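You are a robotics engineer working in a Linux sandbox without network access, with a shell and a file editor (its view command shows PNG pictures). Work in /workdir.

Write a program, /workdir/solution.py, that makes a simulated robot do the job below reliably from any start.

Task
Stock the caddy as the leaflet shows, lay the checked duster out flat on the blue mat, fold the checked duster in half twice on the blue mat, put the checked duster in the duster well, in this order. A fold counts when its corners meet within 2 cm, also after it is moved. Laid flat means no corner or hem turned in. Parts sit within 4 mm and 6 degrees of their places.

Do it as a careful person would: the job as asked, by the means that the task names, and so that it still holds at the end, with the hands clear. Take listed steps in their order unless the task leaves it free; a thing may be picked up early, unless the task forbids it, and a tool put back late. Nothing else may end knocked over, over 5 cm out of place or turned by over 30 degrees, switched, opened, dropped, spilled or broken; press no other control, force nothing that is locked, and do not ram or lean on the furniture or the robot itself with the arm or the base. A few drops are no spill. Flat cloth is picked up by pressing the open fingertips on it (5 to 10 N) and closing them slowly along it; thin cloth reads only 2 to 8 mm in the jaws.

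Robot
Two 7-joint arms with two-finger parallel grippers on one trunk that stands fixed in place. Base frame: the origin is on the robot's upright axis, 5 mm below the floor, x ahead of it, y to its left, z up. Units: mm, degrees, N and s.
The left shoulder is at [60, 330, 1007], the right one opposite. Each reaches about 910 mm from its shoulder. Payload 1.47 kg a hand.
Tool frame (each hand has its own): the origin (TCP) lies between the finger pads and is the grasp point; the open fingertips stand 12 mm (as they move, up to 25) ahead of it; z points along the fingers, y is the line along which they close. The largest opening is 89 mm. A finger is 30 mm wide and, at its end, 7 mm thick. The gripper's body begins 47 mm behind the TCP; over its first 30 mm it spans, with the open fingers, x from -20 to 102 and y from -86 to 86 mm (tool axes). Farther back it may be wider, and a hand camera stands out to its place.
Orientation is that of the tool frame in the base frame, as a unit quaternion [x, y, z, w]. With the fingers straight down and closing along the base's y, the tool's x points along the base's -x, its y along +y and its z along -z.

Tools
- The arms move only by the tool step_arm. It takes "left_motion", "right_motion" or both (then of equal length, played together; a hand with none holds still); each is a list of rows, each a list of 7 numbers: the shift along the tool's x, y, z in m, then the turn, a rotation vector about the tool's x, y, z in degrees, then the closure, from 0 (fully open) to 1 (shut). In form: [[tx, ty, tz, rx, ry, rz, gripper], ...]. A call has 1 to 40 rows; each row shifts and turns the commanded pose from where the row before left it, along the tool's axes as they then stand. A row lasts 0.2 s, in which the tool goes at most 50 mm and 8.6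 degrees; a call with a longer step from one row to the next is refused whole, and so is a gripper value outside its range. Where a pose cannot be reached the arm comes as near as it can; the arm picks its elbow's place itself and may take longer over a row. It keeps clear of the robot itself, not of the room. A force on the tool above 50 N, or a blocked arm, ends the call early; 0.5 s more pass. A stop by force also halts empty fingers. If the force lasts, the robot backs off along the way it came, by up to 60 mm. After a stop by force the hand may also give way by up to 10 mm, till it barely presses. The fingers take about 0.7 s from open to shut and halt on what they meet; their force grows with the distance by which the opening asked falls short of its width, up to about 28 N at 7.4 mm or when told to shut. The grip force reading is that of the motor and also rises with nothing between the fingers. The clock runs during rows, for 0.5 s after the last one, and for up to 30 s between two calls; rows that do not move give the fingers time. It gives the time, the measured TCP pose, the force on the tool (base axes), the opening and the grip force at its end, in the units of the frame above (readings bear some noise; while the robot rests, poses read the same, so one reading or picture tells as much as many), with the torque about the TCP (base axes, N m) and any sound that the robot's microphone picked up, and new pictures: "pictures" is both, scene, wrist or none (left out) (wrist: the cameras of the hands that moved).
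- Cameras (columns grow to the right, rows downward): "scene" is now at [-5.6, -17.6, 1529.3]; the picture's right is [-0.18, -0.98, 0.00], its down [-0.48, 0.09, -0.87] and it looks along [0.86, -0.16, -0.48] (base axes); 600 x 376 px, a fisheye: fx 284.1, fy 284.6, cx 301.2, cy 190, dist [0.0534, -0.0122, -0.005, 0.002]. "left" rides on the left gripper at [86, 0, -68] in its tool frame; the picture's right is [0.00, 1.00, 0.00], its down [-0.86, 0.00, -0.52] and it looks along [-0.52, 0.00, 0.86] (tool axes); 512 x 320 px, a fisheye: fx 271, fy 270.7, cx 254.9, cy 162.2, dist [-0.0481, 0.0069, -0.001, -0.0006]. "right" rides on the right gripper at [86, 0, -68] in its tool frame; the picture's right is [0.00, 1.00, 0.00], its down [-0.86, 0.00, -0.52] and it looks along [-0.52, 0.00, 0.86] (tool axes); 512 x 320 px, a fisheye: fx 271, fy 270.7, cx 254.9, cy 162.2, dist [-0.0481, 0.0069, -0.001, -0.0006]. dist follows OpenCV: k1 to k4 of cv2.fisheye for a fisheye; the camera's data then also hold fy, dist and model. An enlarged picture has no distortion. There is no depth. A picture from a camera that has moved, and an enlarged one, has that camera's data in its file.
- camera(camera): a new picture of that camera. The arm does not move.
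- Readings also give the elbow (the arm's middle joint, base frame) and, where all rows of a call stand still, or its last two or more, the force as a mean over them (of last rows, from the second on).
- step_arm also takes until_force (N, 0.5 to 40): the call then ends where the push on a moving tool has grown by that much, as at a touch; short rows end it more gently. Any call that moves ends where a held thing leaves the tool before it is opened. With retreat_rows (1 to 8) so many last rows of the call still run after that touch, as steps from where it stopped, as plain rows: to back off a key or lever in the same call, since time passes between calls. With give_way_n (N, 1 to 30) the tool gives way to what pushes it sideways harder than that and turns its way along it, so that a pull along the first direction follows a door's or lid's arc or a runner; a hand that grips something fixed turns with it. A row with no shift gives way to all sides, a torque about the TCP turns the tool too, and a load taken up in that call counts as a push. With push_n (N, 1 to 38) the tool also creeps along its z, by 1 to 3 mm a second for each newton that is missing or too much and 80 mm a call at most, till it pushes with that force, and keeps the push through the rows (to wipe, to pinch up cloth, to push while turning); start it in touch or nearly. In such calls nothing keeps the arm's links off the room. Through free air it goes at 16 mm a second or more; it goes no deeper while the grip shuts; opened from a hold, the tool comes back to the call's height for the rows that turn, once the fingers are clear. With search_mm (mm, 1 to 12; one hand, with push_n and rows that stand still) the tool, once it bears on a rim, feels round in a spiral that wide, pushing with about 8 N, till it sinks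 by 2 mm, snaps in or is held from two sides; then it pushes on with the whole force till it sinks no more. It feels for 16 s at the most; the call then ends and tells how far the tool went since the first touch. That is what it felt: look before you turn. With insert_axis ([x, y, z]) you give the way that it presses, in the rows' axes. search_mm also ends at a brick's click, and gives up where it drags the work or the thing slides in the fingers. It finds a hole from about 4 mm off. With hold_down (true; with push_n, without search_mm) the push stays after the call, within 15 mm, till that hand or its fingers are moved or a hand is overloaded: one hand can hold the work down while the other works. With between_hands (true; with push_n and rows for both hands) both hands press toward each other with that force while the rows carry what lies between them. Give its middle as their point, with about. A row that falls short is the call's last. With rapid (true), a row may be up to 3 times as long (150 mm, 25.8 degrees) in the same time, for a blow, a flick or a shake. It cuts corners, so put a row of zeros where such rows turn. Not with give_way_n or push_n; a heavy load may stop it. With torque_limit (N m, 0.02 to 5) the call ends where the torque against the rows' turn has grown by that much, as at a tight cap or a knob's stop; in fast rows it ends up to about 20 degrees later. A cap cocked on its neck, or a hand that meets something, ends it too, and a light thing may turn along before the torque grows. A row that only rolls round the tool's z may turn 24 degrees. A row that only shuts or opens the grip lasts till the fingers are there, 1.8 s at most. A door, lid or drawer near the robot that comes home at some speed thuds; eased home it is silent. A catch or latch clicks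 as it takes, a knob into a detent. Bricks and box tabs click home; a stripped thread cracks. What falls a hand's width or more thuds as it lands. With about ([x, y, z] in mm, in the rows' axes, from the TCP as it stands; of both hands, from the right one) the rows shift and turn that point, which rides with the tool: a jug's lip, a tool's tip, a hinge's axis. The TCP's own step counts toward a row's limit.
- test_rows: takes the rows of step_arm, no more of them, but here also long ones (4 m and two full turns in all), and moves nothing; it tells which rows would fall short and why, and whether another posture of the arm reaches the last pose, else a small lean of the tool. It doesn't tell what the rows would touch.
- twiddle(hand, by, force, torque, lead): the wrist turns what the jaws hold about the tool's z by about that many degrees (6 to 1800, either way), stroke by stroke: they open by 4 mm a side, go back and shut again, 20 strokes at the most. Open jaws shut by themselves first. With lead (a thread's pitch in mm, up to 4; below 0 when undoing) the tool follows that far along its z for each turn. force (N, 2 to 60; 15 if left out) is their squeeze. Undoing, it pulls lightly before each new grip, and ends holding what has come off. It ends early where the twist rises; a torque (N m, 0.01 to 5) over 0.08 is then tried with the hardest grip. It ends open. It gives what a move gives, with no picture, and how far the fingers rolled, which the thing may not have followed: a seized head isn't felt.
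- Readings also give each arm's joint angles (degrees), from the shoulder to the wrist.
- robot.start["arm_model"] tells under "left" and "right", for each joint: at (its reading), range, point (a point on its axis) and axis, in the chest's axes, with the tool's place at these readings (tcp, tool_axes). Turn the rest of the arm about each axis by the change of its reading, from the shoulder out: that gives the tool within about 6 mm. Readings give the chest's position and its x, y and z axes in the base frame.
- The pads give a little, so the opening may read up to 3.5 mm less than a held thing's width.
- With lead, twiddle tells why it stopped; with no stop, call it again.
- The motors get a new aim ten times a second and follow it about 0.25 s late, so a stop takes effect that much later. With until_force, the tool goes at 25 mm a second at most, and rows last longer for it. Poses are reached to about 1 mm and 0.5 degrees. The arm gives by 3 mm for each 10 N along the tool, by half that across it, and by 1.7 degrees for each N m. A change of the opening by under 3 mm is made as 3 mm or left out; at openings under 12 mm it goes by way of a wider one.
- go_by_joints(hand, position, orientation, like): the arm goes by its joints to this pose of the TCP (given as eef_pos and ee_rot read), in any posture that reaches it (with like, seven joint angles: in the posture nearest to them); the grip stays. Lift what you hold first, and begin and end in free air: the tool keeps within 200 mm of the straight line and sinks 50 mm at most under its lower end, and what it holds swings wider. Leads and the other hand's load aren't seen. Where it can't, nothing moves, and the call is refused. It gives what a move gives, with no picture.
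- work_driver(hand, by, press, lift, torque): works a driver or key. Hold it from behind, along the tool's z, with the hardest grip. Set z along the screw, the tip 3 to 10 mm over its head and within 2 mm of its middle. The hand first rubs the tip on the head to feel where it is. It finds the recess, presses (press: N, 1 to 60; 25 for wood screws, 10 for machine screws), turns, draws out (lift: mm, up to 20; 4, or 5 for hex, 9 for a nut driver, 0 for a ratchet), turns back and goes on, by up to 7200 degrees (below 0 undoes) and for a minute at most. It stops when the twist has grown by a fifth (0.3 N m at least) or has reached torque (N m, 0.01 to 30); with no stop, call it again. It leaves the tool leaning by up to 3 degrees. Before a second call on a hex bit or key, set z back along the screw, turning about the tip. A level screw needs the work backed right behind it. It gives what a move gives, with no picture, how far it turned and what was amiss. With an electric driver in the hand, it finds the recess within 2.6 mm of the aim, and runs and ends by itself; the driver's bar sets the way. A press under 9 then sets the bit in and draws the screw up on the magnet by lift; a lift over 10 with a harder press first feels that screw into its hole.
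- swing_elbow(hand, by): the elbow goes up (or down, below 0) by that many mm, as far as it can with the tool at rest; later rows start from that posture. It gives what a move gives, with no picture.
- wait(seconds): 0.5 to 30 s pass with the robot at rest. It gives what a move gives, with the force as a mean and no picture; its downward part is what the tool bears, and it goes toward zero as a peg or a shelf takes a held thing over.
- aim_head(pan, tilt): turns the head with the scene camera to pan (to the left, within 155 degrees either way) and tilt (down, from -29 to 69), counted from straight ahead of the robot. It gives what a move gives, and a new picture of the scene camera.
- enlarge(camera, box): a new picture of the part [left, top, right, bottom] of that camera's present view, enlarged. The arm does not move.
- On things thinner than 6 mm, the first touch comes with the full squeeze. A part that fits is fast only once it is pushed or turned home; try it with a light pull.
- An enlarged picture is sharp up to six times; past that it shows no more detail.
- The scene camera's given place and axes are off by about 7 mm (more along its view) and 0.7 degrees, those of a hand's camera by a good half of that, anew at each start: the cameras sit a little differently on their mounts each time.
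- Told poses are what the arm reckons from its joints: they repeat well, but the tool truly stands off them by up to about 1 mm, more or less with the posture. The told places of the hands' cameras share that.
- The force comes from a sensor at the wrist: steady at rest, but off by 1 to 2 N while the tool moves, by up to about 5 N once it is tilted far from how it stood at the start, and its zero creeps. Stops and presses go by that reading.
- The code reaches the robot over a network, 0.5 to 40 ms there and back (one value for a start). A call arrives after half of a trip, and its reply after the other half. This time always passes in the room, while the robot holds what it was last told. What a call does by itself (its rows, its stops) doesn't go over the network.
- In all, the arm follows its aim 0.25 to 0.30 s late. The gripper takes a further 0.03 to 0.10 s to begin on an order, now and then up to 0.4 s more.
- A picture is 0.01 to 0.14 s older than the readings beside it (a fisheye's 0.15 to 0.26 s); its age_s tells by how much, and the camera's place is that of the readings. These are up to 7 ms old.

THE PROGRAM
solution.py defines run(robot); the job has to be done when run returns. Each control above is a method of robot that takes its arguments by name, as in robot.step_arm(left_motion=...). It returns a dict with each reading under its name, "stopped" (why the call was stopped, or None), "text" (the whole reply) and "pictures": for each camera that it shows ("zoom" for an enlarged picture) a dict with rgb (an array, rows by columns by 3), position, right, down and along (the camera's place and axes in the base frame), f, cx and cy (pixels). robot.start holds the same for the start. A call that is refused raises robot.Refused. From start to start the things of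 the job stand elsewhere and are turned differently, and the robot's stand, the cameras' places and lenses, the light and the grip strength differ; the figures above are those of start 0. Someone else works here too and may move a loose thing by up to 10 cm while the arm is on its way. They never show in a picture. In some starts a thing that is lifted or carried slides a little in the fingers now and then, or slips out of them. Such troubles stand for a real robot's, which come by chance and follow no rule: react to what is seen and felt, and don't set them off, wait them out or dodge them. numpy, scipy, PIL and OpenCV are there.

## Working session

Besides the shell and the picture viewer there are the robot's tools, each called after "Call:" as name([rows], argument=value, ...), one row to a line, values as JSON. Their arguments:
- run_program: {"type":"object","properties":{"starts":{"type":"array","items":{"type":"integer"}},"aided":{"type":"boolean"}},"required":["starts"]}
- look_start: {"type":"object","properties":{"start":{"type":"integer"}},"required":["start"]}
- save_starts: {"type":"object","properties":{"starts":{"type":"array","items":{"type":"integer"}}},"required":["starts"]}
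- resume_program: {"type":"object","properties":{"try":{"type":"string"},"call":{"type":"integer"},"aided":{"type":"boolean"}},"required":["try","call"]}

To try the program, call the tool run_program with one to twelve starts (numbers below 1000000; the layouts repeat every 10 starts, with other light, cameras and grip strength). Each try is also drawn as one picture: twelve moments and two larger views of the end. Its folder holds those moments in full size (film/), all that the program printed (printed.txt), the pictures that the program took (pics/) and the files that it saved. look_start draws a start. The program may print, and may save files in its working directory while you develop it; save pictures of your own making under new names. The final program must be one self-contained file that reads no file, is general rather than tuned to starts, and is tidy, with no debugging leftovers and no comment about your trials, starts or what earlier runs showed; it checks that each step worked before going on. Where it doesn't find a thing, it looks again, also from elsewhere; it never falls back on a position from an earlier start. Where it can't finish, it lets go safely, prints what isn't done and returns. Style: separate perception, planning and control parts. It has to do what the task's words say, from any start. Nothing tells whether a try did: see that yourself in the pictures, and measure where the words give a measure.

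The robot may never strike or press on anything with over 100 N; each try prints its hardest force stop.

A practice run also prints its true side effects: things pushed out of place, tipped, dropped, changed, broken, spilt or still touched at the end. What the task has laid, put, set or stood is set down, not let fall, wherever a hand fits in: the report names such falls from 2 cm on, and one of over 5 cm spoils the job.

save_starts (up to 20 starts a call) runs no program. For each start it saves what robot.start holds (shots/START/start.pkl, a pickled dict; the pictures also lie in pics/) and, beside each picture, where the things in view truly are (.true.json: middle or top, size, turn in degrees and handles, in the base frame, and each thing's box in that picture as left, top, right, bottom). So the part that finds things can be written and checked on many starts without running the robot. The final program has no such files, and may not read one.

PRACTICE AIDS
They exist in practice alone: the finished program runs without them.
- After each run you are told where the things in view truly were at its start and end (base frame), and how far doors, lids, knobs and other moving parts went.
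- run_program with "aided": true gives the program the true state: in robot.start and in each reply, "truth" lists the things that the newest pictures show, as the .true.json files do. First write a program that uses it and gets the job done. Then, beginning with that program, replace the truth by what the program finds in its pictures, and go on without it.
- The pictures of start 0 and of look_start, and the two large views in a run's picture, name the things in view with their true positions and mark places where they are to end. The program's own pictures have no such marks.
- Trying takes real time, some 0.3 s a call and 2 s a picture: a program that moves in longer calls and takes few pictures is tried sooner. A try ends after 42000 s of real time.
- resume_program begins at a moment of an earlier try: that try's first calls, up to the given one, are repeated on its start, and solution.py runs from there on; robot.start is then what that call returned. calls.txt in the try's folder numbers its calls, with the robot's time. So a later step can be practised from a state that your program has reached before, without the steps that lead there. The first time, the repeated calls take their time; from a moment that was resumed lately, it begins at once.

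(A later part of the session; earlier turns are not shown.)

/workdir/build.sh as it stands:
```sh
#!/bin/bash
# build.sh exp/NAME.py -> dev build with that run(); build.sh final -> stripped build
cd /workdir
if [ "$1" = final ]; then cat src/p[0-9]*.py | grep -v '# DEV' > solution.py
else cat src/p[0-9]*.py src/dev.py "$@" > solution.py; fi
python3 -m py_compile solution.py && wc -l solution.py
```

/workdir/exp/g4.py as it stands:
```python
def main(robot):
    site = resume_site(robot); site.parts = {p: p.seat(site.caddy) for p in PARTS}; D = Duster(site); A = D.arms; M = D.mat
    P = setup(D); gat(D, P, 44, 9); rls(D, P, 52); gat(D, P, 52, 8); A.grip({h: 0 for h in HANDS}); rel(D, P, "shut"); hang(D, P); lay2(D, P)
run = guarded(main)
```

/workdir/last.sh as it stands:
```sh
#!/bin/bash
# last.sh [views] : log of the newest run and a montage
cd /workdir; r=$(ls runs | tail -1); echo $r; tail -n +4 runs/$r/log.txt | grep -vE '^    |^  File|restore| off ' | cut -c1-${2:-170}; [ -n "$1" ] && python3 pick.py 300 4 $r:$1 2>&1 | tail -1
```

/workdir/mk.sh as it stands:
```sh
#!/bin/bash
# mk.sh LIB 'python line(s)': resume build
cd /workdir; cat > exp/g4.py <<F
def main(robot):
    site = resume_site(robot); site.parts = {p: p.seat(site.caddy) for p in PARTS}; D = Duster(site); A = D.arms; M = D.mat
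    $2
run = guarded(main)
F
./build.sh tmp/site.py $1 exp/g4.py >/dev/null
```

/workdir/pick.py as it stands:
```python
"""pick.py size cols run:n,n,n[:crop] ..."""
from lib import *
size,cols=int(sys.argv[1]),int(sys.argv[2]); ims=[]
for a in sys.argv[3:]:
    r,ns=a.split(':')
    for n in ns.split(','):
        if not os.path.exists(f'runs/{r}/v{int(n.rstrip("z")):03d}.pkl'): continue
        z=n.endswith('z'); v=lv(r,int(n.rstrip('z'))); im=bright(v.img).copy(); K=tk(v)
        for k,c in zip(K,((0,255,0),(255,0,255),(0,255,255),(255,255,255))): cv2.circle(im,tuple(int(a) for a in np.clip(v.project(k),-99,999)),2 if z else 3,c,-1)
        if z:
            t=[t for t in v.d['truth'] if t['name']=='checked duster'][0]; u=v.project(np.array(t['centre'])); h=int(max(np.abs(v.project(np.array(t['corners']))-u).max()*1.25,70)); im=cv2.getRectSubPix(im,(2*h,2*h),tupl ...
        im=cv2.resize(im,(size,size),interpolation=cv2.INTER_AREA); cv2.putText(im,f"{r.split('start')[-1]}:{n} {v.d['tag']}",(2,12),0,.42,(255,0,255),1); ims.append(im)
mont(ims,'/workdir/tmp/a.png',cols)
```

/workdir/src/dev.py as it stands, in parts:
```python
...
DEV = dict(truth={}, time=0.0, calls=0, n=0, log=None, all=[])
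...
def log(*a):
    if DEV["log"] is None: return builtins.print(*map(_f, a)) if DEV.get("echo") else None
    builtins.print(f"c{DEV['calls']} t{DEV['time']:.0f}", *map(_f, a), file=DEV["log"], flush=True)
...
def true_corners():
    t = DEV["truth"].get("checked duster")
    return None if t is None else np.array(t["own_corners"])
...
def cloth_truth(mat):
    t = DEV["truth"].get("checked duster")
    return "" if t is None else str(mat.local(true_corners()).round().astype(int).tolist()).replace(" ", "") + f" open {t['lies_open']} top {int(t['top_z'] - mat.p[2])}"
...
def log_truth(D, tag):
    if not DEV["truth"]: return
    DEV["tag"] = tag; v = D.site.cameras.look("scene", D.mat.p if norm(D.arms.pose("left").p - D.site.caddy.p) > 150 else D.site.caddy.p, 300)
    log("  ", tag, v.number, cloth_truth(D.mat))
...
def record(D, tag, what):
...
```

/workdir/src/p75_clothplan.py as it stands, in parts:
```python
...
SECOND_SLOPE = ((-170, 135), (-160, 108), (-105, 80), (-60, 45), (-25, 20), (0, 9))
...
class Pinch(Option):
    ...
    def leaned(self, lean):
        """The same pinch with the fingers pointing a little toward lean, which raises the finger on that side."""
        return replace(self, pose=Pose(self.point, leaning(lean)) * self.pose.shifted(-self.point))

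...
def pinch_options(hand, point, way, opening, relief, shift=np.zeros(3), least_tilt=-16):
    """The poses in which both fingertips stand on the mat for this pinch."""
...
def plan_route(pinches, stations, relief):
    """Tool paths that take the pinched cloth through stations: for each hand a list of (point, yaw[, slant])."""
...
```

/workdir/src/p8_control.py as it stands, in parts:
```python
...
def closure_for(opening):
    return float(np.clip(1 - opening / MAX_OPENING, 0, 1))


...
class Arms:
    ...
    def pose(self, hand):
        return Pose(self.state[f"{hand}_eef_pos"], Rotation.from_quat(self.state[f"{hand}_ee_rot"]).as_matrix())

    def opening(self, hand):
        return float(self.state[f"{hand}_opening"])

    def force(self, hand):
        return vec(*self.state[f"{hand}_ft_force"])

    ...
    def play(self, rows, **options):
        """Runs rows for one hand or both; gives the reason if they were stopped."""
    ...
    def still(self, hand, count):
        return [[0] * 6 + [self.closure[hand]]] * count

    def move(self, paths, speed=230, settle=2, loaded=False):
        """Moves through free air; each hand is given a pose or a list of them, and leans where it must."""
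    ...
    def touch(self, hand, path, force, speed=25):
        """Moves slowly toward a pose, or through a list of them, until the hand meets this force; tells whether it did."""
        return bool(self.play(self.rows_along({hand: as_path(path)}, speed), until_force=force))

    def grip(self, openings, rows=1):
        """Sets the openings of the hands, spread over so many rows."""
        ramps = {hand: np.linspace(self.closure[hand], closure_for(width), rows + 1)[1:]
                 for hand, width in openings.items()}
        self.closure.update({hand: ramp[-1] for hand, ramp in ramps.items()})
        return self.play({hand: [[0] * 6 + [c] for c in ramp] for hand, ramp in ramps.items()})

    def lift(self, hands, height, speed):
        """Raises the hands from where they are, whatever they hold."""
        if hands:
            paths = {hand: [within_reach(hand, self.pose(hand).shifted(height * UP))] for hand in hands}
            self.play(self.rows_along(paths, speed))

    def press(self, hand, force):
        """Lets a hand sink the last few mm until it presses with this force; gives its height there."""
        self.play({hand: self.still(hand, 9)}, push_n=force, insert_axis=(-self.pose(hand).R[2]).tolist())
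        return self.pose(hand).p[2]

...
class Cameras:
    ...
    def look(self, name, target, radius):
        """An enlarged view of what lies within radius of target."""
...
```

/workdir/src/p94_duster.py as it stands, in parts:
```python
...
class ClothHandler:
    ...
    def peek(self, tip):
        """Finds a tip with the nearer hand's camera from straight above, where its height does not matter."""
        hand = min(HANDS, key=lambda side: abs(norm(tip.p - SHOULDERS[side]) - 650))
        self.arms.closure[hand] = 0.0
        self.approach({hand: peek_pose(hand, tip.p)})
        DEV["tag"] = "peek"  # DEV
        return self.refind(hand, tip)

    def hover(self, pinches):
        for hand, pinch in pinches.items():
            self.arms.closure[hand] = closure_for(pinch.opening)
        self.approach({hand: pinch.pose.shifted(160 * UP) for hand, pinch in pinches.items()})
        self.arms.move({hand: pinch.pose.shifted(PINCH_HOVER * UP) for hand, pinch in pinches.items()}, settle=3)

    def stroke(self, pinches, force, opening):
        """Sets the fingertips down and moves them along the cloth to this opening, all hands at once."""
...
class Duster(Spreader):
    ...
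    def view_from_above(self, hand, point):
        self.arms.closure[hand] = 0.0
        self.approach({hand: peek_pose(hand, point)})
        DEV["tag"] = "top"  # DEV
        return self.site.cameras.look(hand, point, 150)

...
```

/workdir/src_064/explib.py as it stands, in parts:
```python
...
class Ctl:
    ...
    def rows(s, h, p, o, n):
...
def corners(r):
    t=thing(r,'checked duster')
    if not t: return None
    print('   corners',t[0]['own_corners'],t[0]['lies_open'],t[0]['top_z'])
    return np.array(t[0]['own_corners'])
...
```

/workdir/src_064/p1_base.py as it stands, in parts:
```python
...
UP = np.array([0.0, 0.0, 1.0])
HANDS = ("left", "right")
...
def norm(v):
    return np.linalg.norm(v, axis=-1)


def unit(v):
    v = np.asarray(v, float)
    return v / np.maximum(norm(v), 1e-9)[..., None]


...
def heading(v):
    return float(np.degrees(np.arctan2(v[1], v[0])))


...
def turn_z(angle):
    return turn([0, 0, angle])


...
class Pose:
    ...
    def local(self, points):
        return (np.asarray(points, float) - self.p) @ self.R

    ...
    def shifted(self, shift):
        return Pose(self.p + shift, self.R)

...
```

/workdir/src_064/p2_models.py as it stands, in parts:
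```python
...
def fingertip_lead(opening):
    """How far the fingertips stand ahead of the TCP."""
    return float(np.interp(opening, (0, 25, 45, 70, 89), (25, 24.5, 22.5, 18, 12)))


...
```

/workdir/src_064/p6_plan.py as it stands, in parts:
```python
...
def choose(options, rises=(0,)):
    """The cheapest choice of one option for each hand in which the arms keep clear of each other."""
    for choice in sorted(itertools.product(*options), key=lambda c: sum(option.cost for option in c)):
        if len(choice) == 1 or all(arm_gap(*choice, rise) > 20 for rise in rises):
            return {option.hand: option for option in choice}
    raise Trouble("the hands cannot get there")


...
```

View /workdir/tmp/a.png

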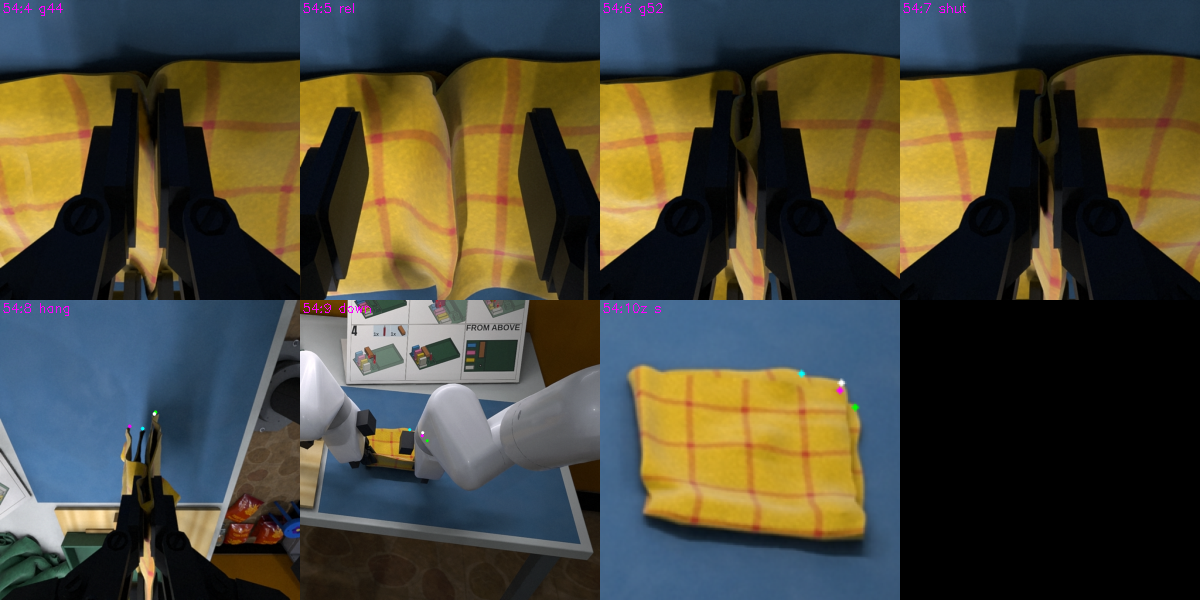

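```bash
cd /workdir
ls exp; cat exp/z.py | head -60; cat src/p6_plan.py
```

```text
cl.py
cl2.py
cl3.py
cq.py
e1.py
e2.py
e3.py
e4.py
e5.py
e6.py
e7.py
e8.py
e9.py
f1.py
f2.py
f3.py
g1.py
g2.py
g3.py
g4.py
g5.py
gs.py
i1.py
i2.py
k1.py
mini.py
r1.py
r2.py
r3.py
r4.py
r5.py
r6.py
r7.py
r8.py
r9.py
rf.py
rl.py
s1.py
s2.py
z.py
z_face.py
def zfold(D, strip, op=34, tail=7, lean=0, force=7, inset=(18, 10), y=None, tag="F2", more=2, sym=False, fback=4):
    A, M = D.arms, D.mat; c = [k.p for k in strip.corners]
    way = unit(c[1] + c[2] - c[0] - c[3]); line = np.cross(UP, way); depth = op + tail; at = depth - sym * op / 2
    ends = {"left": c[3] - inset[0] * line + at * way, "right": c[0] + inset[1] * line + at * way}
    options = [pinch_options(h, p, way, op, D.relief, (1 - sym) * op / 2 * way, least_tilt=-24) for h, p in ends.items()]
    for p in itertools.chain(*options): p.cost += p.tilt ** 2 * (p.hand == "left")
    P = {h: p.leaned(lean * way) for h, p in choose(options).items()}
    K0 = true_corners(); held = np.argsort(K0[:, 0])[:2]; free = np.argsort(K0[:, 0])[2:]
    D.hover(P); D.stroke(P, force, 0); record(D, "pinched", P)
    if A.opening("left") < 2.7: DEV["tag"] = "miss"; D.site.cameras.look("left", ends["left"], 60); D.site.cameras.look("scene", ends["left"], 60)
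    mid = (ends["left"] + ends["right"]) / 2; m = M.local(mid); y = m[1] if y is None else y; spin = M.yaw - heading(way)
    def route(points, spin=spin):
        return plan_route(P, {h: [(M(q) + turn_z(spin) @ (p.point - mid), p.yaw + spin, (p.tilt, 0)) for q in points] for h, p in P.items()}, D.relief)
    L = 290 - depth; xc = 35
    A.move(route([(m[0] + 20, m[1], 100), (m[0] + 60, y, L + 20), (-245, y, L + 20)]), speed=110, loaded=True, settle=3); log_truth(D, "hang"); log("op", A.opening("left"), A.opening("right"))
    A.move(route([(-245, y, L - 70), (-120, y, 80), (0, y, 55), (xc + L - 143 - 30, y, 55), (xc, y, L - 143 - 5)]), speed=110, loaded=True, settle=3)
    log_truth(D, "half"); DEV["tag"] = "free"; f = true_corners()[free].mean(0); D.site.cameras.look("left", f, 90)
    t = M.local(f + turn_z(spin) @ (mid + (depth - at) * way - K0[held].mean(0)))
    A.move(route([(t[0] + 20, t[1], 30), (t[0], t[1], 14)]), speed=70, settle=3); log_truth(D, "down")
    for h in P: A.touch(h, A.pose(h).shifted(-25 * UP), 2, speed=12)
    back = op + more
    A.press_and_grip({h: -back / 2 * D.ahead for h in P}, fback, back); A.lift(P, 30, 50); A.lift(P, 150, 200)
    square = D.look(); record(D, tag, square); D.view_from_above(square.middle); return square


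# ======================================================================================
# Planning: what the arms can reach
# ======================================================================================

SHOULDERS = {"left": vec(60, 330, 1007), "right": vec(60, -330, 1007)}
FINGERS_DOWN = np.diag([1.0, -1.0, -1.0])


def leaning(lean):
    """The turn that leans downward fingers toward the level vector lean, by its length."""
    return turn([lean[1], -lean[0], 0])


def tool_pose(p, yaw=0.0, lean=(0, 0)):
    """A tool pose whose camera side points along yaw."""
    return Pose(p, leaning(lean) @ turn_z(yaw) @ FINGERS_DOWN)


def azimuth(hand, point):
    return heading(point - SHOULDERS[hand])


def tool_coordinates(hand, pose, roll=0.0):
    """Position, yaw and lean of a tool pose, with the yaw that needs the wrist's roll nearest to roll."""
    along = pose.R[:, 2]
    lean = np.degrees(np.arccos(np.clip(-along[2], -1, 1))) * unit(along[:2])
    middle = azimuth(hand, pose.p) + roll
    return np.r_[pose.p, middle + wrap(heading(leaning(-lean) @ pose.R[:, 0]) - middle), lean]


def wrist_roll(hand, pose):
    return tool_coordinates(hand, pose)[3] - azimuth(hand, pose.p)


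def wrist_place(hand, pose):
    along = pose.R[:, 2]
    flange = pose.p - 247 * along
    inward = SHOULDERS[hand] - flange
    return flange + 76 * unit(inward - (inward @ along) * along)


def spare_reach(hand, pose):
    """How much farther the arm could stretch at this tool pose; negative if it is out of reach."""
    return 640 - float(norm(wrist_place(hand, pose) - SHOULDERS[hand]))


def wrist_bend(hand, pose):
    """The angle from the tool up to the forearm; where it passes zero, the wrist flips over."""
    arm = wrist_place(hand, pose) - SHOULDERS[hand]
    span = norm(arm)
    forearm = np.arcsin(arm[2] / span) - np.arccos(min((351 ** 2 + span ** 2 - 298 ** 2) / (2 * 351 * span), 1))
    return float(np.degrees(forearm - np.arctan2(pose.R[2, 2], pose.R[:2, 2] @ unit(arm[:2])))) - 13


def reachable(hand, pose):
    return spare_reach(hand, pose) >= 0 and wrist_bend(hand, pose) >= 8 and abs(wrist_roll(hand, pose)) <= 145


def within_reach(hand, pose):
    """The pose, leaned away from the shoulder by as little as brings it within reach."""
    for lean in range(0, 80, 2):
        leaned = Pose(pose.p, leaning(lean * toward(azimuth(hand, pose.p))) @ pose.R)
        if spare_reach(hand, leaned) >= 0:
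            break
    return leaned


PARKED = {"left": tool_pose([540, 600, 1100]), "right": tool_pose([540, -590, 1100])}
PARKED_JOINTS = [-30, 15, 0, 80, 0, 85, -30]
CLEAR_OF_MAT = {"left": tool_pose([600, 400, 1080]), "right": PARKED["right"]}


class Relief:
    """The heights of the things on the table, as a map with a margin round each of them."""
    CORNER, CELL, SHAPE = vec(200, -800), 2.0, (520, 900)

    def __init__(self, mat, boxes, margin=4):
        self.mat, self.level = mat, mat.p[2]
        self.heights = np.full(self.SHAPE, self.level, np.float32)
        for corners in sorted((box.corners() for box in boxes), key=lambda c: c[:, 2].max()):
            cells = 16 * (corners[:, :2] - self.CORNER)[:, ::-1] / self.CELL
            cv2.fillConvexPoly(self.heights, cv2.convexHull(cells.astype(np.int32)), corners[:, 2].max(), shift=4)
        across = 2 * int(margin / self.CELL) + 1
        self.heights = cv2.dilate(self.heights, cv2.getStructuringElement(cv2.MORPH_ELLIPSE, (across, across)))

    def bears(self, points):
        """Which points lie between the table's front edge, just before the mat, and the end of the arms' reach."""
        return np.abs(self.mat.local(points)[..., 0] - 35) < MAT_SIZE[0] / 2 + 75

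    def clearance(self, points):
        cells = np.clip(np.rint((points[..., :2] - self.CORNER) / self.CELL), 0, np.subtract(self.SHAPE, 1)).astype(int)
        return (points[..., 2] - self.heights[cells[..., 0], cells[..., 1]]).min(-1)

    def under_hand(self, pose, opening):
        """How far the hand could sink from this pose before it touches something."""
        return self.clearance(pose(hand_points(round(opening))))


@dataclass
class Option:
    """A pose that a hand could take, and how much speaks against it."""
    hand: str
    pose: Pose
    cost: float

    def balls(self):
        """The hand and the arm as balls (x, y, z, radius)."""
        wrist, shoulder = wrist_place(self.hand, self.pose), SHOULDERS[self.hand]
        elbow = (wrist + shoulder) / 2 + UP * np.sqrt(max(325 ** 2 - norm(wrist - shoulder) ** 2 / 4, 0))
        return np.vstack([np.column_stack([self.pose(HAND_BALLS[:, :3]), HAND_BALLS[:, 3]]),
                          np.insert(np.linspace([wrist, shoulder], elbow, 6).reshape(-1, 3), 3, ARM_RADIUS, axis=1)])


def arm_gap(a, b, rise=0):
    """The least distance between two arms, with the first raised by rise."""
    return float((norm(a.balls[:, None, :3] + rise * UP - b.balls[:, :3]) - a.balls[:, None, 3] - b.balls[:, 3]).min())


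def choose(options, rises=(0,)):
    """The cheapest choice of one option for each hand in which the arms keep clear of each other."""
    for choice in sorted(itertools.product(*options), key=lambda c: sum(option.cost for option in c)):
        if len(choice) == 1 or all(arm_gap(*choice, rise) > 20 for rise in rises):
            return {option.hand: option for option in choice}
    raise Trouble("the hands cannot get there")


def moving_order(starts, paths):
    """Whether the hands best follow their paths together or one after the other, as groups of hands."""
    def room(order):
        stands, gaps = {hand: [Option(hand, starts[hand], 0)] for hand in HANDS}, []
        for group in order:
            for hand in group:
                knots = [tool_coordinates(hand, within_reach(hand, pose)) for pose in (starts[hand], *paths[hand])]
                stands[hand] = [Option(hand, tool_pose(c[:3], c[3], c[4:]), 0)
                                for a, b in zip(knots, knots[1:]) for c in np.linspace(a, b, 9)[1:]]
            gaps += [arm_gap(*(s[min(k, len(s) - 1)] for s in stands.values())) for k in range(len(stands[group[0]]))]
            stands = {hand: s[-1:] for hand, s in stands.items()}
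        return np.minimum(np.array(gaps) - 70, 0).min()

    return max([[list(paths)], *([[hand] for hand in order] for order in itertools.permutations(paths))], key=room)
```

```bash
cd /workdir && cat > exp/tz.py <<'E'
def show(D, hand, tag, at=25, r=50):
    DEV["tag"] = tag; A = D.arms; v = D.site.cameras.look(hand, A.pose(hand)([0, 0, at]), r)
    log("  ", tag, v.number, cloth_truth(D.mat), "tip", D.mat.local(A.pose(hand)([0, 0, 25])), [A.opening(h) for h in HANDS])
def tpinch(D, depth=26, skew=0, roll=4, inset=(10, 15), over=9, force=7, dl=26, skl=0):
    A, M = D.arms, D.mat; strip = D.look(); tr, tl = D.peek(strip.corners[0]), D.peek(strip.corners[3]); c = [k.p for k in strip.corners]
    way = unit(c[1] + c[2] - c[0] - c[3]); line = np.cross(UP, way); log("corners", M.local(c), M.local(tr.p), M.local(tl.p))
    options = []
    for h, q, s, ins, d, sk in (("left", tl.p, -1, inset[0], dl, skl), ("right", tr.p, 1, inset[1], depth, skew)):
        w = turn_z(s * sk) @ way; op = d + over
        options.append(pinch_options(h, q + s * ins * line + d * w, w, op, D.relief, op / 2 * w, least_tilt=-32))
    for p in itertools.chain(*options): p.cost += p.tilt ** 2 / (1 if p.hand == "right" else 20)
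    P = {h: p.leaned(roll * p.way) for h, p in choose(options).items()}
    D.hover(P); D.stroke(P, force, 0); show(D, "right", "pinched"); A.lift(P, 50, 80); show(D, "right", "up", 40); show(D, "left", "up", 40)
    DEV["way"] = way
    return P
def zlay(D, P, xc=45, y=None, L=270):
    A, M = D.arms, D.mat; way = DEV["way"]
    K0 = true_corners(); held = np.argsort(K0[:, 0])[:2]; free = np.argsort(K0[:, 0])[2:]
    mid = (P["left"].point + P["right"].point) / 2; m = M.local(mid); y = m[1] if y is None else y; spin = M.yaw - heading(way)
    def route(points, spin=spin):
        return plan_route(P, {h: [(M(q) + turn_z(spin) @ (p.point - mid), p.yaw + spin, (p.tilt, 0), (4, 2)) for q in points] for h, p in P.items()}, D.relief)
    A.move(route([(m[0] + 30, m[1], 120), (m[0] + 60, y, L + 20), (-245, y, L + 20)]), speed=110, loaded=True, settle=3); log_truth(D, "hang"); log("op", A.opening("left"), A.opening("right"))
    A.move(route([(-245, y, L - 70), (-120, y, 80), (0, y, 55), (xc + L - 143 - 30, y, 55), (xc, y, L - 143 - 5)]), speed=110, loaded=True, settle=3)
    log_truth(D, "half"); K = true_corners(); now = (A.pose("right")(P["right"].pose.local(P["right"].point)))
    t = M.local(K[free].mean(0) + 6 * D.ahead + (now - K[held].mean(0)) * [0, 1, 0] - turn_z(spin) @ (P["right"].point - mid))
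    A.move(route([(t[0] + 20, t[1], 30), (t[0], t[1], 8)]), speed=70, settle=3); log_truth(D, "down")
    A.grip({h: 16 for h in P}); A.lift(P, 30, 50); A.lift(P, 150, 200)
    square = D.look(); record(D, "F2", square); D.view_from_above("right", square.middle); return square
E
./mk.sh exp/tz.py 'P = tpinch(D); zlay(D, P)'
```

```text
(no output)
```

Call:
resume_program(try="074_start54", call=277, aided=true)

```text
start 54: the program ran to its end; ended at 615 s after 25 calls; force stops 0; side effects: chalk cloth is still touched; picture: runs/078_start54/film.png
truly, at the start (base frame, mm): chalk carton middle [520.0, 564.0, 801.0], turned 79.0 degrees; chalk carton middle [561.0, 451.0, 801.0], turned -90.0 degrees; chalk carton middle [553.0, 174.0, 801.0], turned 165.0 degrees; chalk carton middle [562.0, 275.0, 801.0], turned -90.0 degrees; board rubber middle [626.0, 75.0, 776.0], turned 177.0 degrees; chalk holder middle [716.0, 105.0, 810.0], turned -90.0 degrees; checked duster middle [763.0, -196.0, 764.0], its own corners [[747.0, -144.0, 748.0], [671.0, -176.0, 763.0], [808.0, -312.0, 748.0], [799.0, -149.0, 753.0]], 29% lying open; blue mat top [705.0, -169.0, 747.0], turned -90.0 degrees; duster well top [735.0, 260.0, 763.0], turned -90.0 degrees; caddy kit board middle [687.0, 331.0, 765.0], turned -90.0 degrees; blackboard caddy middle [735.0, 331.0, 776.0], turned -90.0 degrees
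truly, at the end (base frame, mm): chalk carton middle [758.0, 475.0, 806.0], turned 90.0 degrees; chalk carton middle [653.0, 475.0, 806.0], turned -90.0 degrees; chalk carton middle [810.0, 475.0, 806.0], turned -90.0 degrees; chalk carton middle [705.0, 475.0, 806.0], turned -90.0 degrees; board rubber middle [780.0, 398.0, 781.0], turned -90.0 degrees; chalk holder middle [666.0, 397.0, 817.0], turned -77.0 degrees; checked duster middle [738.0, -82.0, 766.0], its own corners [[804.0, -129.0, 847.0], [617.0, -151.0, 748.0], [613.0, -143.0, 753.0], [810.0, -125.0, 834.0]], 35% lying open; blue mat top [705.0, -169.0, 747.0], turned -90.0 degrees; duster well top [735.0, 261.0, 763.0], turned -90.0 degrees; blackboard set leaflet middle [1027.0, -139.0, 880.0], turned -80.0 degrees; school t-shirt middle [976.0, 278.0, 783.0], its own corners (two of the hem, then the upper outer ends) [[896.0, 282.0, 749.0], [971.0, 300.0, 749.0], [993.0, 179.0, 748.0], [915.0, 350.0, 750.0]], the middle of its top edge [1068.0, 225.0, 749.0], 17% lying open; blackboard caddy middle [735.0, 332.0, 776.0], turned -90.0 degrees; caddy kit board middle [687.0, 331.0, 765.0], turned -90.0 degrees
EXC Trouble('a move was stopped in row 26 (left hand): the held thing left the tool; the commanded pose is now the measured one')
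```

```bash
cd /workdir && ./last.sh 5,6,7,8,9,10,11z,12 200
```

```text
078_start54
c11 t585 corners [[-184.    27.4    0. ]
 [ 116.7   33.7    0. ]
 [ 108.5  175.     0. ]
 [-180.4  165.9    0. ]] [-177.3   34.9    0. ] [-180.4  175.8    0. ]
c18 t602 gather 4 [[left [-154.1  166.5] [ 91.   4. -24.] 35 1.70] [right [-151.7   50.6] [-88.   4.   0.] 35 8.20]] [[-1.8 -1.   6.7] [-1.4  0.   7.4]]
c19 t602    pinched 5 [[-157,33,22],[104,39,5],[107,49,-2],[-155,42,7]] open 0.46 top 22 tip [-152.4   50.1    9.2] [1.70 8.20]
c21 t603    up 6 [[-157,33,72],[93,35,5],[97,45,-2],[-155,42,58]] open 0.44 top 73 tip [-152.1   49.7   59.9] [1.70 8.20]
c22 t603    up 7 [[-157,33,73],[93,35,5],[97,45,-2],[-155,42,58]] open 0.44 top 73 tip [-153.8  153.5   63.5] [1.70 8.20]
c24 t609    hang 8 [[-251,34,301],[-223,22,26],[-232,24,21],[-250,43,287]] open 0.08 top 302
c24 t609 op 1.70 8.20
c25 t615    STOPPED: stopped in row 26 (left hand): the held thing left the tool; the commanded pose is now the measured one [[-0.4 -0.3 -0.3] [ 0.7 -1.  -0.1]]
c25 t615 Traceback (most recent call last):
<run_path>.Trouble: a move was stopped in row 26 (left hand): the held thing left the tool; the commanded pose is now the measured one
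```

View /workdir/tmp/a.png

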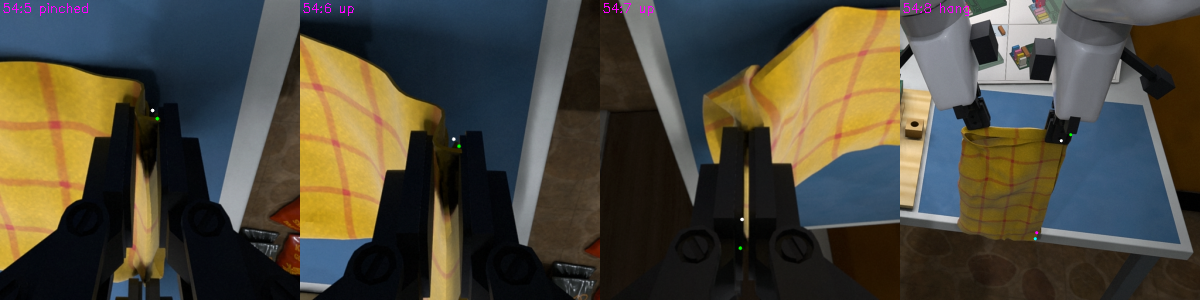

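```bash
cd /workdir
tail -3 runs/077_start54/calls.txt | cut -c1-200; wc -l runs/077_start54/calls.txt
cat > exp/sq.py <<'E'
def spread(D, tag, hand="right"):
    DEV["tag"] = tag; A = D.arms; v = D.site.cameras.look("scene", true_corners().mean(0) + [-40, 40, 0], 130)
    K = true_corners(); log("  ", tag, v.number, cloth_truth(D.mat), "MAX", norm(K[:, None] - K).max().round(), "tip", D.mat.local(A.pose(hand)([0, 0, 25])), A.opening(hand), A.force(hand))
def pin(D, point, way, other):
    A = D.arms
    o = choose([pinch_options("left", point, way, 0, D.relief, least_tilt=-32) + pinch_options("left", point, np.cross(UP, way), 0, D.relief, least_tilt=-32), other])
    return o
def slide(D, hand, pinch, stations, force):
    """stations: (advance along way, opening)"""
    A = D.arms; rows = A.still(hand, 3); Rt = A.pose(hand).R.T
    for (a, o0), (b, o1) in zip(stations, stations[1:]):
        n = 1 + int(max(norm(b - a), abs(o1 - o0) / 2) / 3)
        ops = np.linspace(o0, o1, n + 1)
        for k in range(n):
            rows.append([*(Rt @ (b - a) / n - [0, 0, fingertip_lead(ops[k + 1]) - fingertip_lead(ops[k])]) / 1000, 0, 0, 0, closure_for(ops[k + 1])])
    A.closure[hand] = closure_for(stations[-1][1])
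    A.play({hand: rows + A.still(hand, 2)}, push_n=force, insert_axis=(-A.pose(hand).R[2]).tolist())
def funnel(D, steps=((0, 80), (25, 80), (25, 46), (17, 30), (10, 16)), force=2, each=True):
    A, M = D.arms, D.mat; sq = D.look(); c = [k.p for k in sq.corners]; way = unit(c[3] - c[1])
    tip = c[1] + way * ((sq.outline - c[1]) @ way).min(); log("quad", M.local(c), "tip", M.local(tip), norm(tip - c[3]))
    at = lambda d: tip + (d - 15) * way
    other = pinch_options("right", at(steps[0][0]), np.cross(UP, way), steps[0][1], D.relief)
    for p in other: p.cost += p.tilt ** 2
    P = pin(D, c[3] - 40 * way, way, other); D.hover(P)
    for h in ("left", "right"):
        A.move({h: P[h].pose.shifted(25 * UP)}, speed=80); A.touch(h, P[h].pose.shifted(-20 * UP), 3, speed=15)
    A.press("left", 4); spread(D, "pinned")
    for a, b in zip(steps, steps[1:]):
        slide(D, "right", P["right"], [(at(a[0]), a[1]), (at(b[0]), b[1])], force); spread(D, f"d{b[0]}o{b[1]}")
    A.grip({"right": steps[-1][1] + 8}); A.lift(HANDS, 30, 50); A.lift(HANDS, 150, 200)
    sq = D.look(); record(D, "F2", sq); D.view_from_above("right", sq.middle); return sq
E
./mk.sh exp/sq.py 'funnel(D)'
```

```text
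314 628.3 s step_arm
315 632.3 s step_arm
316 632.3 s enlarge
316 runs/077_start54/calls.txt
```

Call:
resume_program(try="077_start54", call=316, aided=true)

```text
start 54: the program ran to its end; ended at 675 s after 30 calls; force stops 0; side effects: none; picture: runs/079_start54/film.png
truly, at the start (base frame, mm): chalk carton middle [520.0, 564.0, 801.0], turned 79.0 degrees; chalk carton middle [561.0, 451.0, 801.0], turned -90.0 degrees; chalk carton middle [553.0, 174.0, 801.0], turned 165.0 degrees; chalk carton middle [562.0, 275.0, 801.0], turned -90.0 degrees; board rubber middle [626.0, 75.0, 776.0], turned 177.0 degrees; chalk holder middle [716.0, 105.0, 810.0], turned -90.0 degrees; checked duster middle [763.0, -196.0, 764.0], its own corners [[747.0, -144.0, 748.0], [671.0, -176.0, 763.0], [808.0, -312.0, 748.0], [799.0, -149.0, 753.0]], 29% lying open; blue mat top [705.0, -169.0, 747.0], turned -90.0 degrees; duster well top [735.0, 260.0, 763.0], turned -90.0 degrees; caddy kit board middle [687.0, 331.0, 765.0], turned -90.0 degrees; blackboard caddy middle [735.0, 331.0, 776.0], turned -90.0 degrees
truly, at the end (base frame, mm): chalk carton middle [758.0, 475.0, 806.0], turned 90.0 degrees; chalk carton middle [653.0, 475.0, 806.0], turned -90.0 degrees; chalk carton middle [810.0, 475.0, 806.0], turned -90.0 degrees; chalk carton middle [705.0, 475.0, 806.0], turned -90.0 degrees; board rubber middle [780.0, 398.0, 781.0], turned -90.0 degrees; chalk holder middle [666.0, 397.0, 817.0], turned -77.0 degrees; checked duster middle [683.0, -64.0, 751.0], its own corners [[747.0, -132.0, 748.0], [744.0, -126.0, 757.0], [764.0, -101.0, 749.0], [763.0, -131.0, 748.0]], 27% lying open; blue mat top [705.0, -169.0, 747.0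], turned -90.0 degrees; duster well top [735.0, 261.0, 763.0], turned -90.0 degrees; caddy kit board middle [687.0, 331.0, 765.0], turned -90.0 degrees; blackboard caddy middle [735.0, 332.0, 776.0], turned -90.0 degrees; blackboard set leaflet middle [1027.0, -139.0, 880.0], turned -80.0 degrees
```

```bash
cd /workdir && ./last.sh 2z,3,4,5,6,7,8z,9 200
```

```text
079_start54
c7 t636 quad [[-94.   25.3   0. ]
 [ 66.1  31.7   0. ]
 [ 45.7 188.    0. ]
 [-94.  167.2   0. ]] tip [54.6 41.4  0. ] 194.75
c15 t653    pinned 3 [[34,28,-2],[40,41,7],[63,66,-1],[57,38,-2]] open 0.28 top 13 MAX 47.00 tip [76.1 23.5 -7.8] 79.50 [ 0.4 -1.3  0.1]
c17 t656    d25o80 4 [[34,28,-2],[40,41,7],[63,66,-1],[57,38,-2]] open 0.28 top 13 MAX 47.00 tip [56.9 39.6 -7.9] 79.90 [ 1.1 -1.3  1.9]
c19 t659    d25o46 5 [[40,36,-2],[38,40,10],[55,61,0],[56,39,-2]] open 0.27 top 13 MAX 29.00 tip [55.5 40.9 -0.1] 42.90 [ 1.1 -0.7  1. ]
c21 t662    d17o30 6 [[44,37,-2],[40,42,7],[61,66,-1],[59,37,-1]] open 0.27 top 13 MAX 33.00 tip [61.1 36.9  1.2] 27.70 [-0.8  0.   2.7]
c23 t664    d10o16 7 [[43,35,-2],[40,41,7],[61,66,-1],[59,36,-2]] open 0.27 top 13 MAX 35.00 tip [67.  30.4  1.3] 15.20 [ 0.4 -0.9 -0.1]
c28 t671 LOOK 8 share 0.27 [161 149 145 146] rag 9 | [[43,35,-2],[40,41,7],[61,66,-1],[59,36,-2]] open 0.27 top 12
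c28 t671 RESULT F2 35.00
```

View /workdir/tmp/a.png

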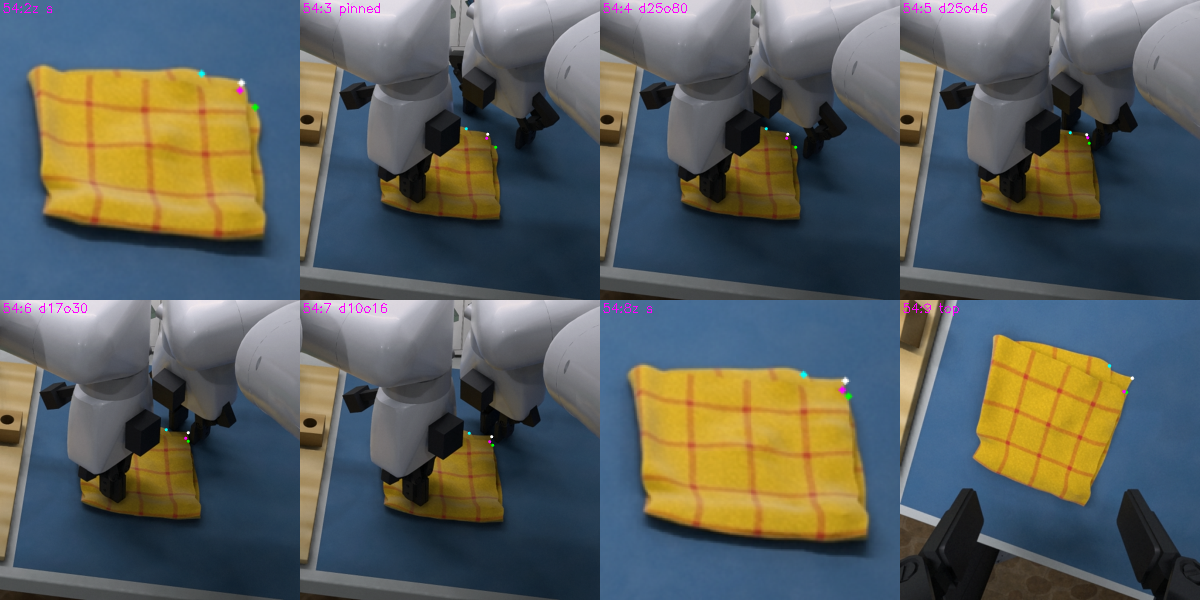

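```bash
cd /workdir && sed -i 's/def funnel(D, steps=\(.*\), force=2, each=True):/def funnel(D, steps=\1, force=2, pinat=40):/; s/c\[3\] - 40 \* way/c[3] - pinat * way/' exp/sq.py && ./mk.sh exp/sq.py 'funnel(D, steps=((0, 86), (32, 86), (32, 50), (32, 36), (32, 22), (32, 60)), pinat=22)'
```

```text
(no output)
```

Call:
resume_program(try="077_start54", call=316, aided=true)

```text
start 54: the program ran to its end; ended at 680 s after 32 calls; force stops 0; side effects: none; picture: runs/080_start54/film.png
truly, at the start (base frame, mm): chalk carton middle [520.0, 564.0, 801.0], turned 79.0 degrees; chalk carton middle [561.0, 451.0, 801.0], turned -90.0 degrees; chalk carton middle [553.0, 174.0, 801.0], turned 165.0 degrees; chalk carton middle [562.0, 275.0, 801.0], turned -90.0 degrees; board rubber middle [626.0, 75.0, 776.0], turned 177.0 degrees; chalk holder middle [716.0, 105.0, 810.0], turned -90.0 degrees; checked duster middle [763.0, -196.0, 764.0], its own corners [[747.0, -144.0, 748.0], [671.0, -176.0, 763.0], [808.0, -312.0, 748.0], [799.0, -149.0, 753.0]], 29% lying open; blue mat top [705.0, -169.0, 747.0], turned -90.0 degrees; duster well top [735.0, 260.0, 763.0], turned -90.0 degrees; caddy kit board middle [687.0, 331.0, 765.0], turned -90.0 degrees; blackboard caddy middle [735.0, 331.0, 776.0], turned -90.0 degrees
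truly, at the end (base frame, mm): chalk carton middle [758.0, 475.0, 806.0], turned 90.0 degrees; chalk carton middle [653.0, 475.0, 806.0], turned -90.0 degrees; chalk carton middle [810.0, 475.0, 806.0], turned -90.0 degrees; chalk carton middle [705.0, 475.0, 806.0], turned -90.0 degrees; board rubber middle [780.0, 398.0, 781.0], turned -90.0 degrees; chalk holder middle [666.0, 397.0, 817.0], turned -77.0 degrees; checked duster middle [684.0, -63.0, 751.0], its own corners [[749.0, -127.0, 748.0], [744.0, -124.0, 757.0], [764.0, -96.0, 748.0], [763.0, -126.0, 748.0]], 27% lying open; blue mat top [705.0, -169.0, 747.0], turned -90.0 degrees; duster well top [735.0, 261.0, 763.0], turned -90.0 degrees; caddy kit board middle [687.0, 331.0, 765.0], turned -90.0 degrees; blackboard caddy middle [735.0, 332.0, 776.0], turned -90.0 degrees; blackboard set leaflet middle [1027.0, -139.0, 880.0], turned -80.0 degrees
```

```bash
cd /workdir && ./last.sh 5,6,7,8,9z,10 200
```

```text
080_start54
c7 t636 quad [[-94.   25.3   0. ]
 [ 66.1  31.7   0. ]
 [ 45.8 187.7   0. ]
 [-94.  167.5   0. ]] tip [54.7 41.3  0. ] 195.03
c15 t653    pinned 3 [[34,28,-2],[40,41,7],[63,66,-1],[57,38,-2]] open 0.28 top 12 MAX 47.00 tip [76.3 23.7 -9.9] 85.50 [ 0.1 -1.2  0.6]
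c17 t657    d32o86 4 [[34,28,-2],[40,41,7],[63,66,-1],[57,38,-2]] open 0.28 top 12 MAX 47.00 tip [ 51.4  43.7 -10.2] 85.50 [ 0.8 -1.3  0.9]
c19 t660    d32o50 5 [[41,39,-2],[36,42,12],[50,60,1],[54,40,-2]] open 0.27 top 12 MAX 25.00 tip [50.4 44.3 -0.7] 48.50 [ 2.  -1.4  1.8]
c21 t662    d32o36 6 [[45,46,-2],[39,47,15],[46,64,4],[54,46,8]] open 0.26 top 16 MAX 21.00 tip [49.8 45.   0.8] 34.00 [ 0.6 -0.4  1.5]
c23 t665    d32o22 7 [[46,49,-2],[38,49,13],[44,63,3],[46,41,5]] open 0.26 top 18 MAX 22.00 tip [50.2 45.4  1.3] 20.50 [-0.1 -1.4  2.2]
c25 t668    d32o60 8 [[45,41,-2],[41,44,7],[57,78,0],[58,42,-2]] open 0.26 top 12 MAX 39.00 tip [50.7 44.8 -2.6] 60.10 [ 0.2 -0.4  3.2]
c30 t676 LOOK 9 share 0.27 [161 145 153 145] rag 10 | [[45,40,-2],[40,43,7],[61,71,-2],[59,41,-2]] open 0.27 top 13
c30 t676 RESULT F2 36.00
```

View /workdir/tmp/a.png

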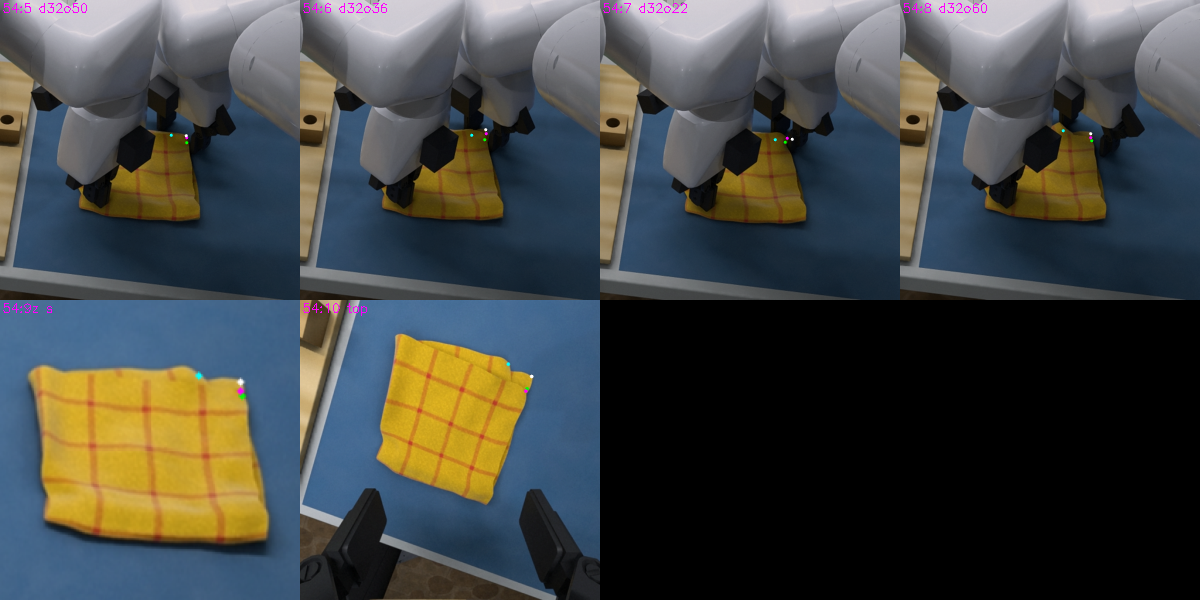

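```bash
cd /workdir
./mk.sh exp/tz.py 'P = tpinch(D, depth=26, skew=45, roll=5, inset=(0, 0), dl=34, skl=45); zlay(D, P)'
```

```text
(no output)
```

Call:
resume_program(try="074_start54", call=277, aided=true)

```text
start 54: the program ran to its end; ended at 634 s after 35 calls; force stops 0; side effects: none; picture: runs/081_start54/film.png
truly, at the start (base frame, mm): chalk carton middle [520.0, 564.0, 801.0], turned 79.0 degrees; chalk carton middle [561.0, 451.0, 801.0], turned -90.0 degrees; chalk carton middle [553.0, 174.0, 801.0], turned 165.0 degrees; chalk carton middle [562.0, 275.0, 801.0], turned -90.0 degrees; board rubber middle [626.0, 75.0, 776.0], turned 177.0 degrees; chalk holder middle [716.0, 105.0, 810.0], turned -90.0 degrees; checked duster middle [763.0, -196.0, 764.0], its own corners [[747.0, -144.0, 748.0], [671.0, -176.0, 763.0], [808.0, -312.0, 748.0], [799.0, -149.0, 753.0]], 29% lying open; blue mat top [705.0, -169.0, 747.0], turned -90.0 degrees; duster well top [735.0, 260.0, 763.0], turned -90.0 degrees; caddy kit board middle [687.0, 331.0, 765.0], turned -90.0 degrees; blackboard caddy middle [735.0, 331.0, 776.0], turned -90.0 degrees
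truly, at the end (base frame, mm): chalk carton middle [758.0, 475.0, 806.0], turned 90.0 degrees; chalk carton middle [653.0, 475.0, 806.0], turned -90.0 degrees; chalk carton middle [810.0, 475.0, 806.0], turned -90.0 degrees; chalk carton middle [705.0, 475.0, 806.0], turned -90.0 degrees; board rubber middle [780.0, 398.0, 781.0], turned -90.0 degrees; chalk holder middle [666.0, 397.0, 817.0], turned -77.0 degrees; checked duster middle [682.0, -19.0, 754.0], its own corners [[603.0, -120.0, 750.0], [612.0, -84.0, 748.0], [600.0, -36.0, 748.0], [729.0, -19.0, 753.0]], 29% lying open; blue mat top [705.0, -169.0, 747.0], turned -90.0 degrees; duster well top [735.0, 261.0, 763.0], turned -90.0 degrees; caddy kit board middle [687.0, 331.0, 765.0], turned -90.0 degrees; blackboard caddy middle [735.0, 332.0, 776.0], turned -90.0 degrees; blackboard set leaflet middle [1027.0, -139.0, 880.0], turned -80.0 degrees
```

```bash
cd /workdir && ./last.sh 5,6,7,8,9,10,11z,12 200
```

```text
081_start54
c11 t585 corners [[-184.    27.4    0. ]
 [ 116.7   33.7    0. ]
 [ 108.5  175.     0. ]
 [-180.4  165.9    0. ]] [-176.9   34.1    0. ] [-180.6  175.4    0. ]
c18 t602 gather 4 [[left [-155.9  152. ] [ 45. -19. -26.] 43 3.30] [right [-159.   53.] [-43.   3.   4.] 35 7.30]] [[-1.6  1.4  7.8] [-0.4 -2.2  7.2]]
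c19 t602    pinched 5 [[-158,46,14],[107,38,5],[109,48,-2],[-166,55,6]] open 0.46 top 22 tip [-158.6   52.7    9. ] [3.30 7.30]
c21 t604    up 6 [[-157,46,63],[93,36,5],[96,45,-2],[-165,56,55]] open 0.43 top 73 tip [-157.8   52.8   57.8] [3.30 7.30]
c22 t604    up 7 [[-157,46,63],[93,36,5],[96,45,-2],[-165,56,55]] open 0.43 top 73 tip [-163.7  143.9   65.8] [3.30 7.30]
c24 t610    hang 8 [[-248,47,297],[-207,59,25],[-235,124,-2],[-264,151,168]] open 0.13 top 304
c24 t610 op 3.30 7.30
c26 t618    half 9 [[45,48,128],[-90,85,-2],[-102,132,0],[34,148,9]] open 0.3 top 144
c28 t622    down 10 [[-87,59,13],[-92,84,-2],[-103,133,-2],[25,148,3]] open 0.28 top 31
c33 t630 LOOK 11 share 0.32 [166 146 146 203] rag 15 | [[-101,48,0],[-91,84,-2],[-103,132,-2],[26,148,3]] open 0.29 top 30
c33 t630 RESULT F2 162.00
```

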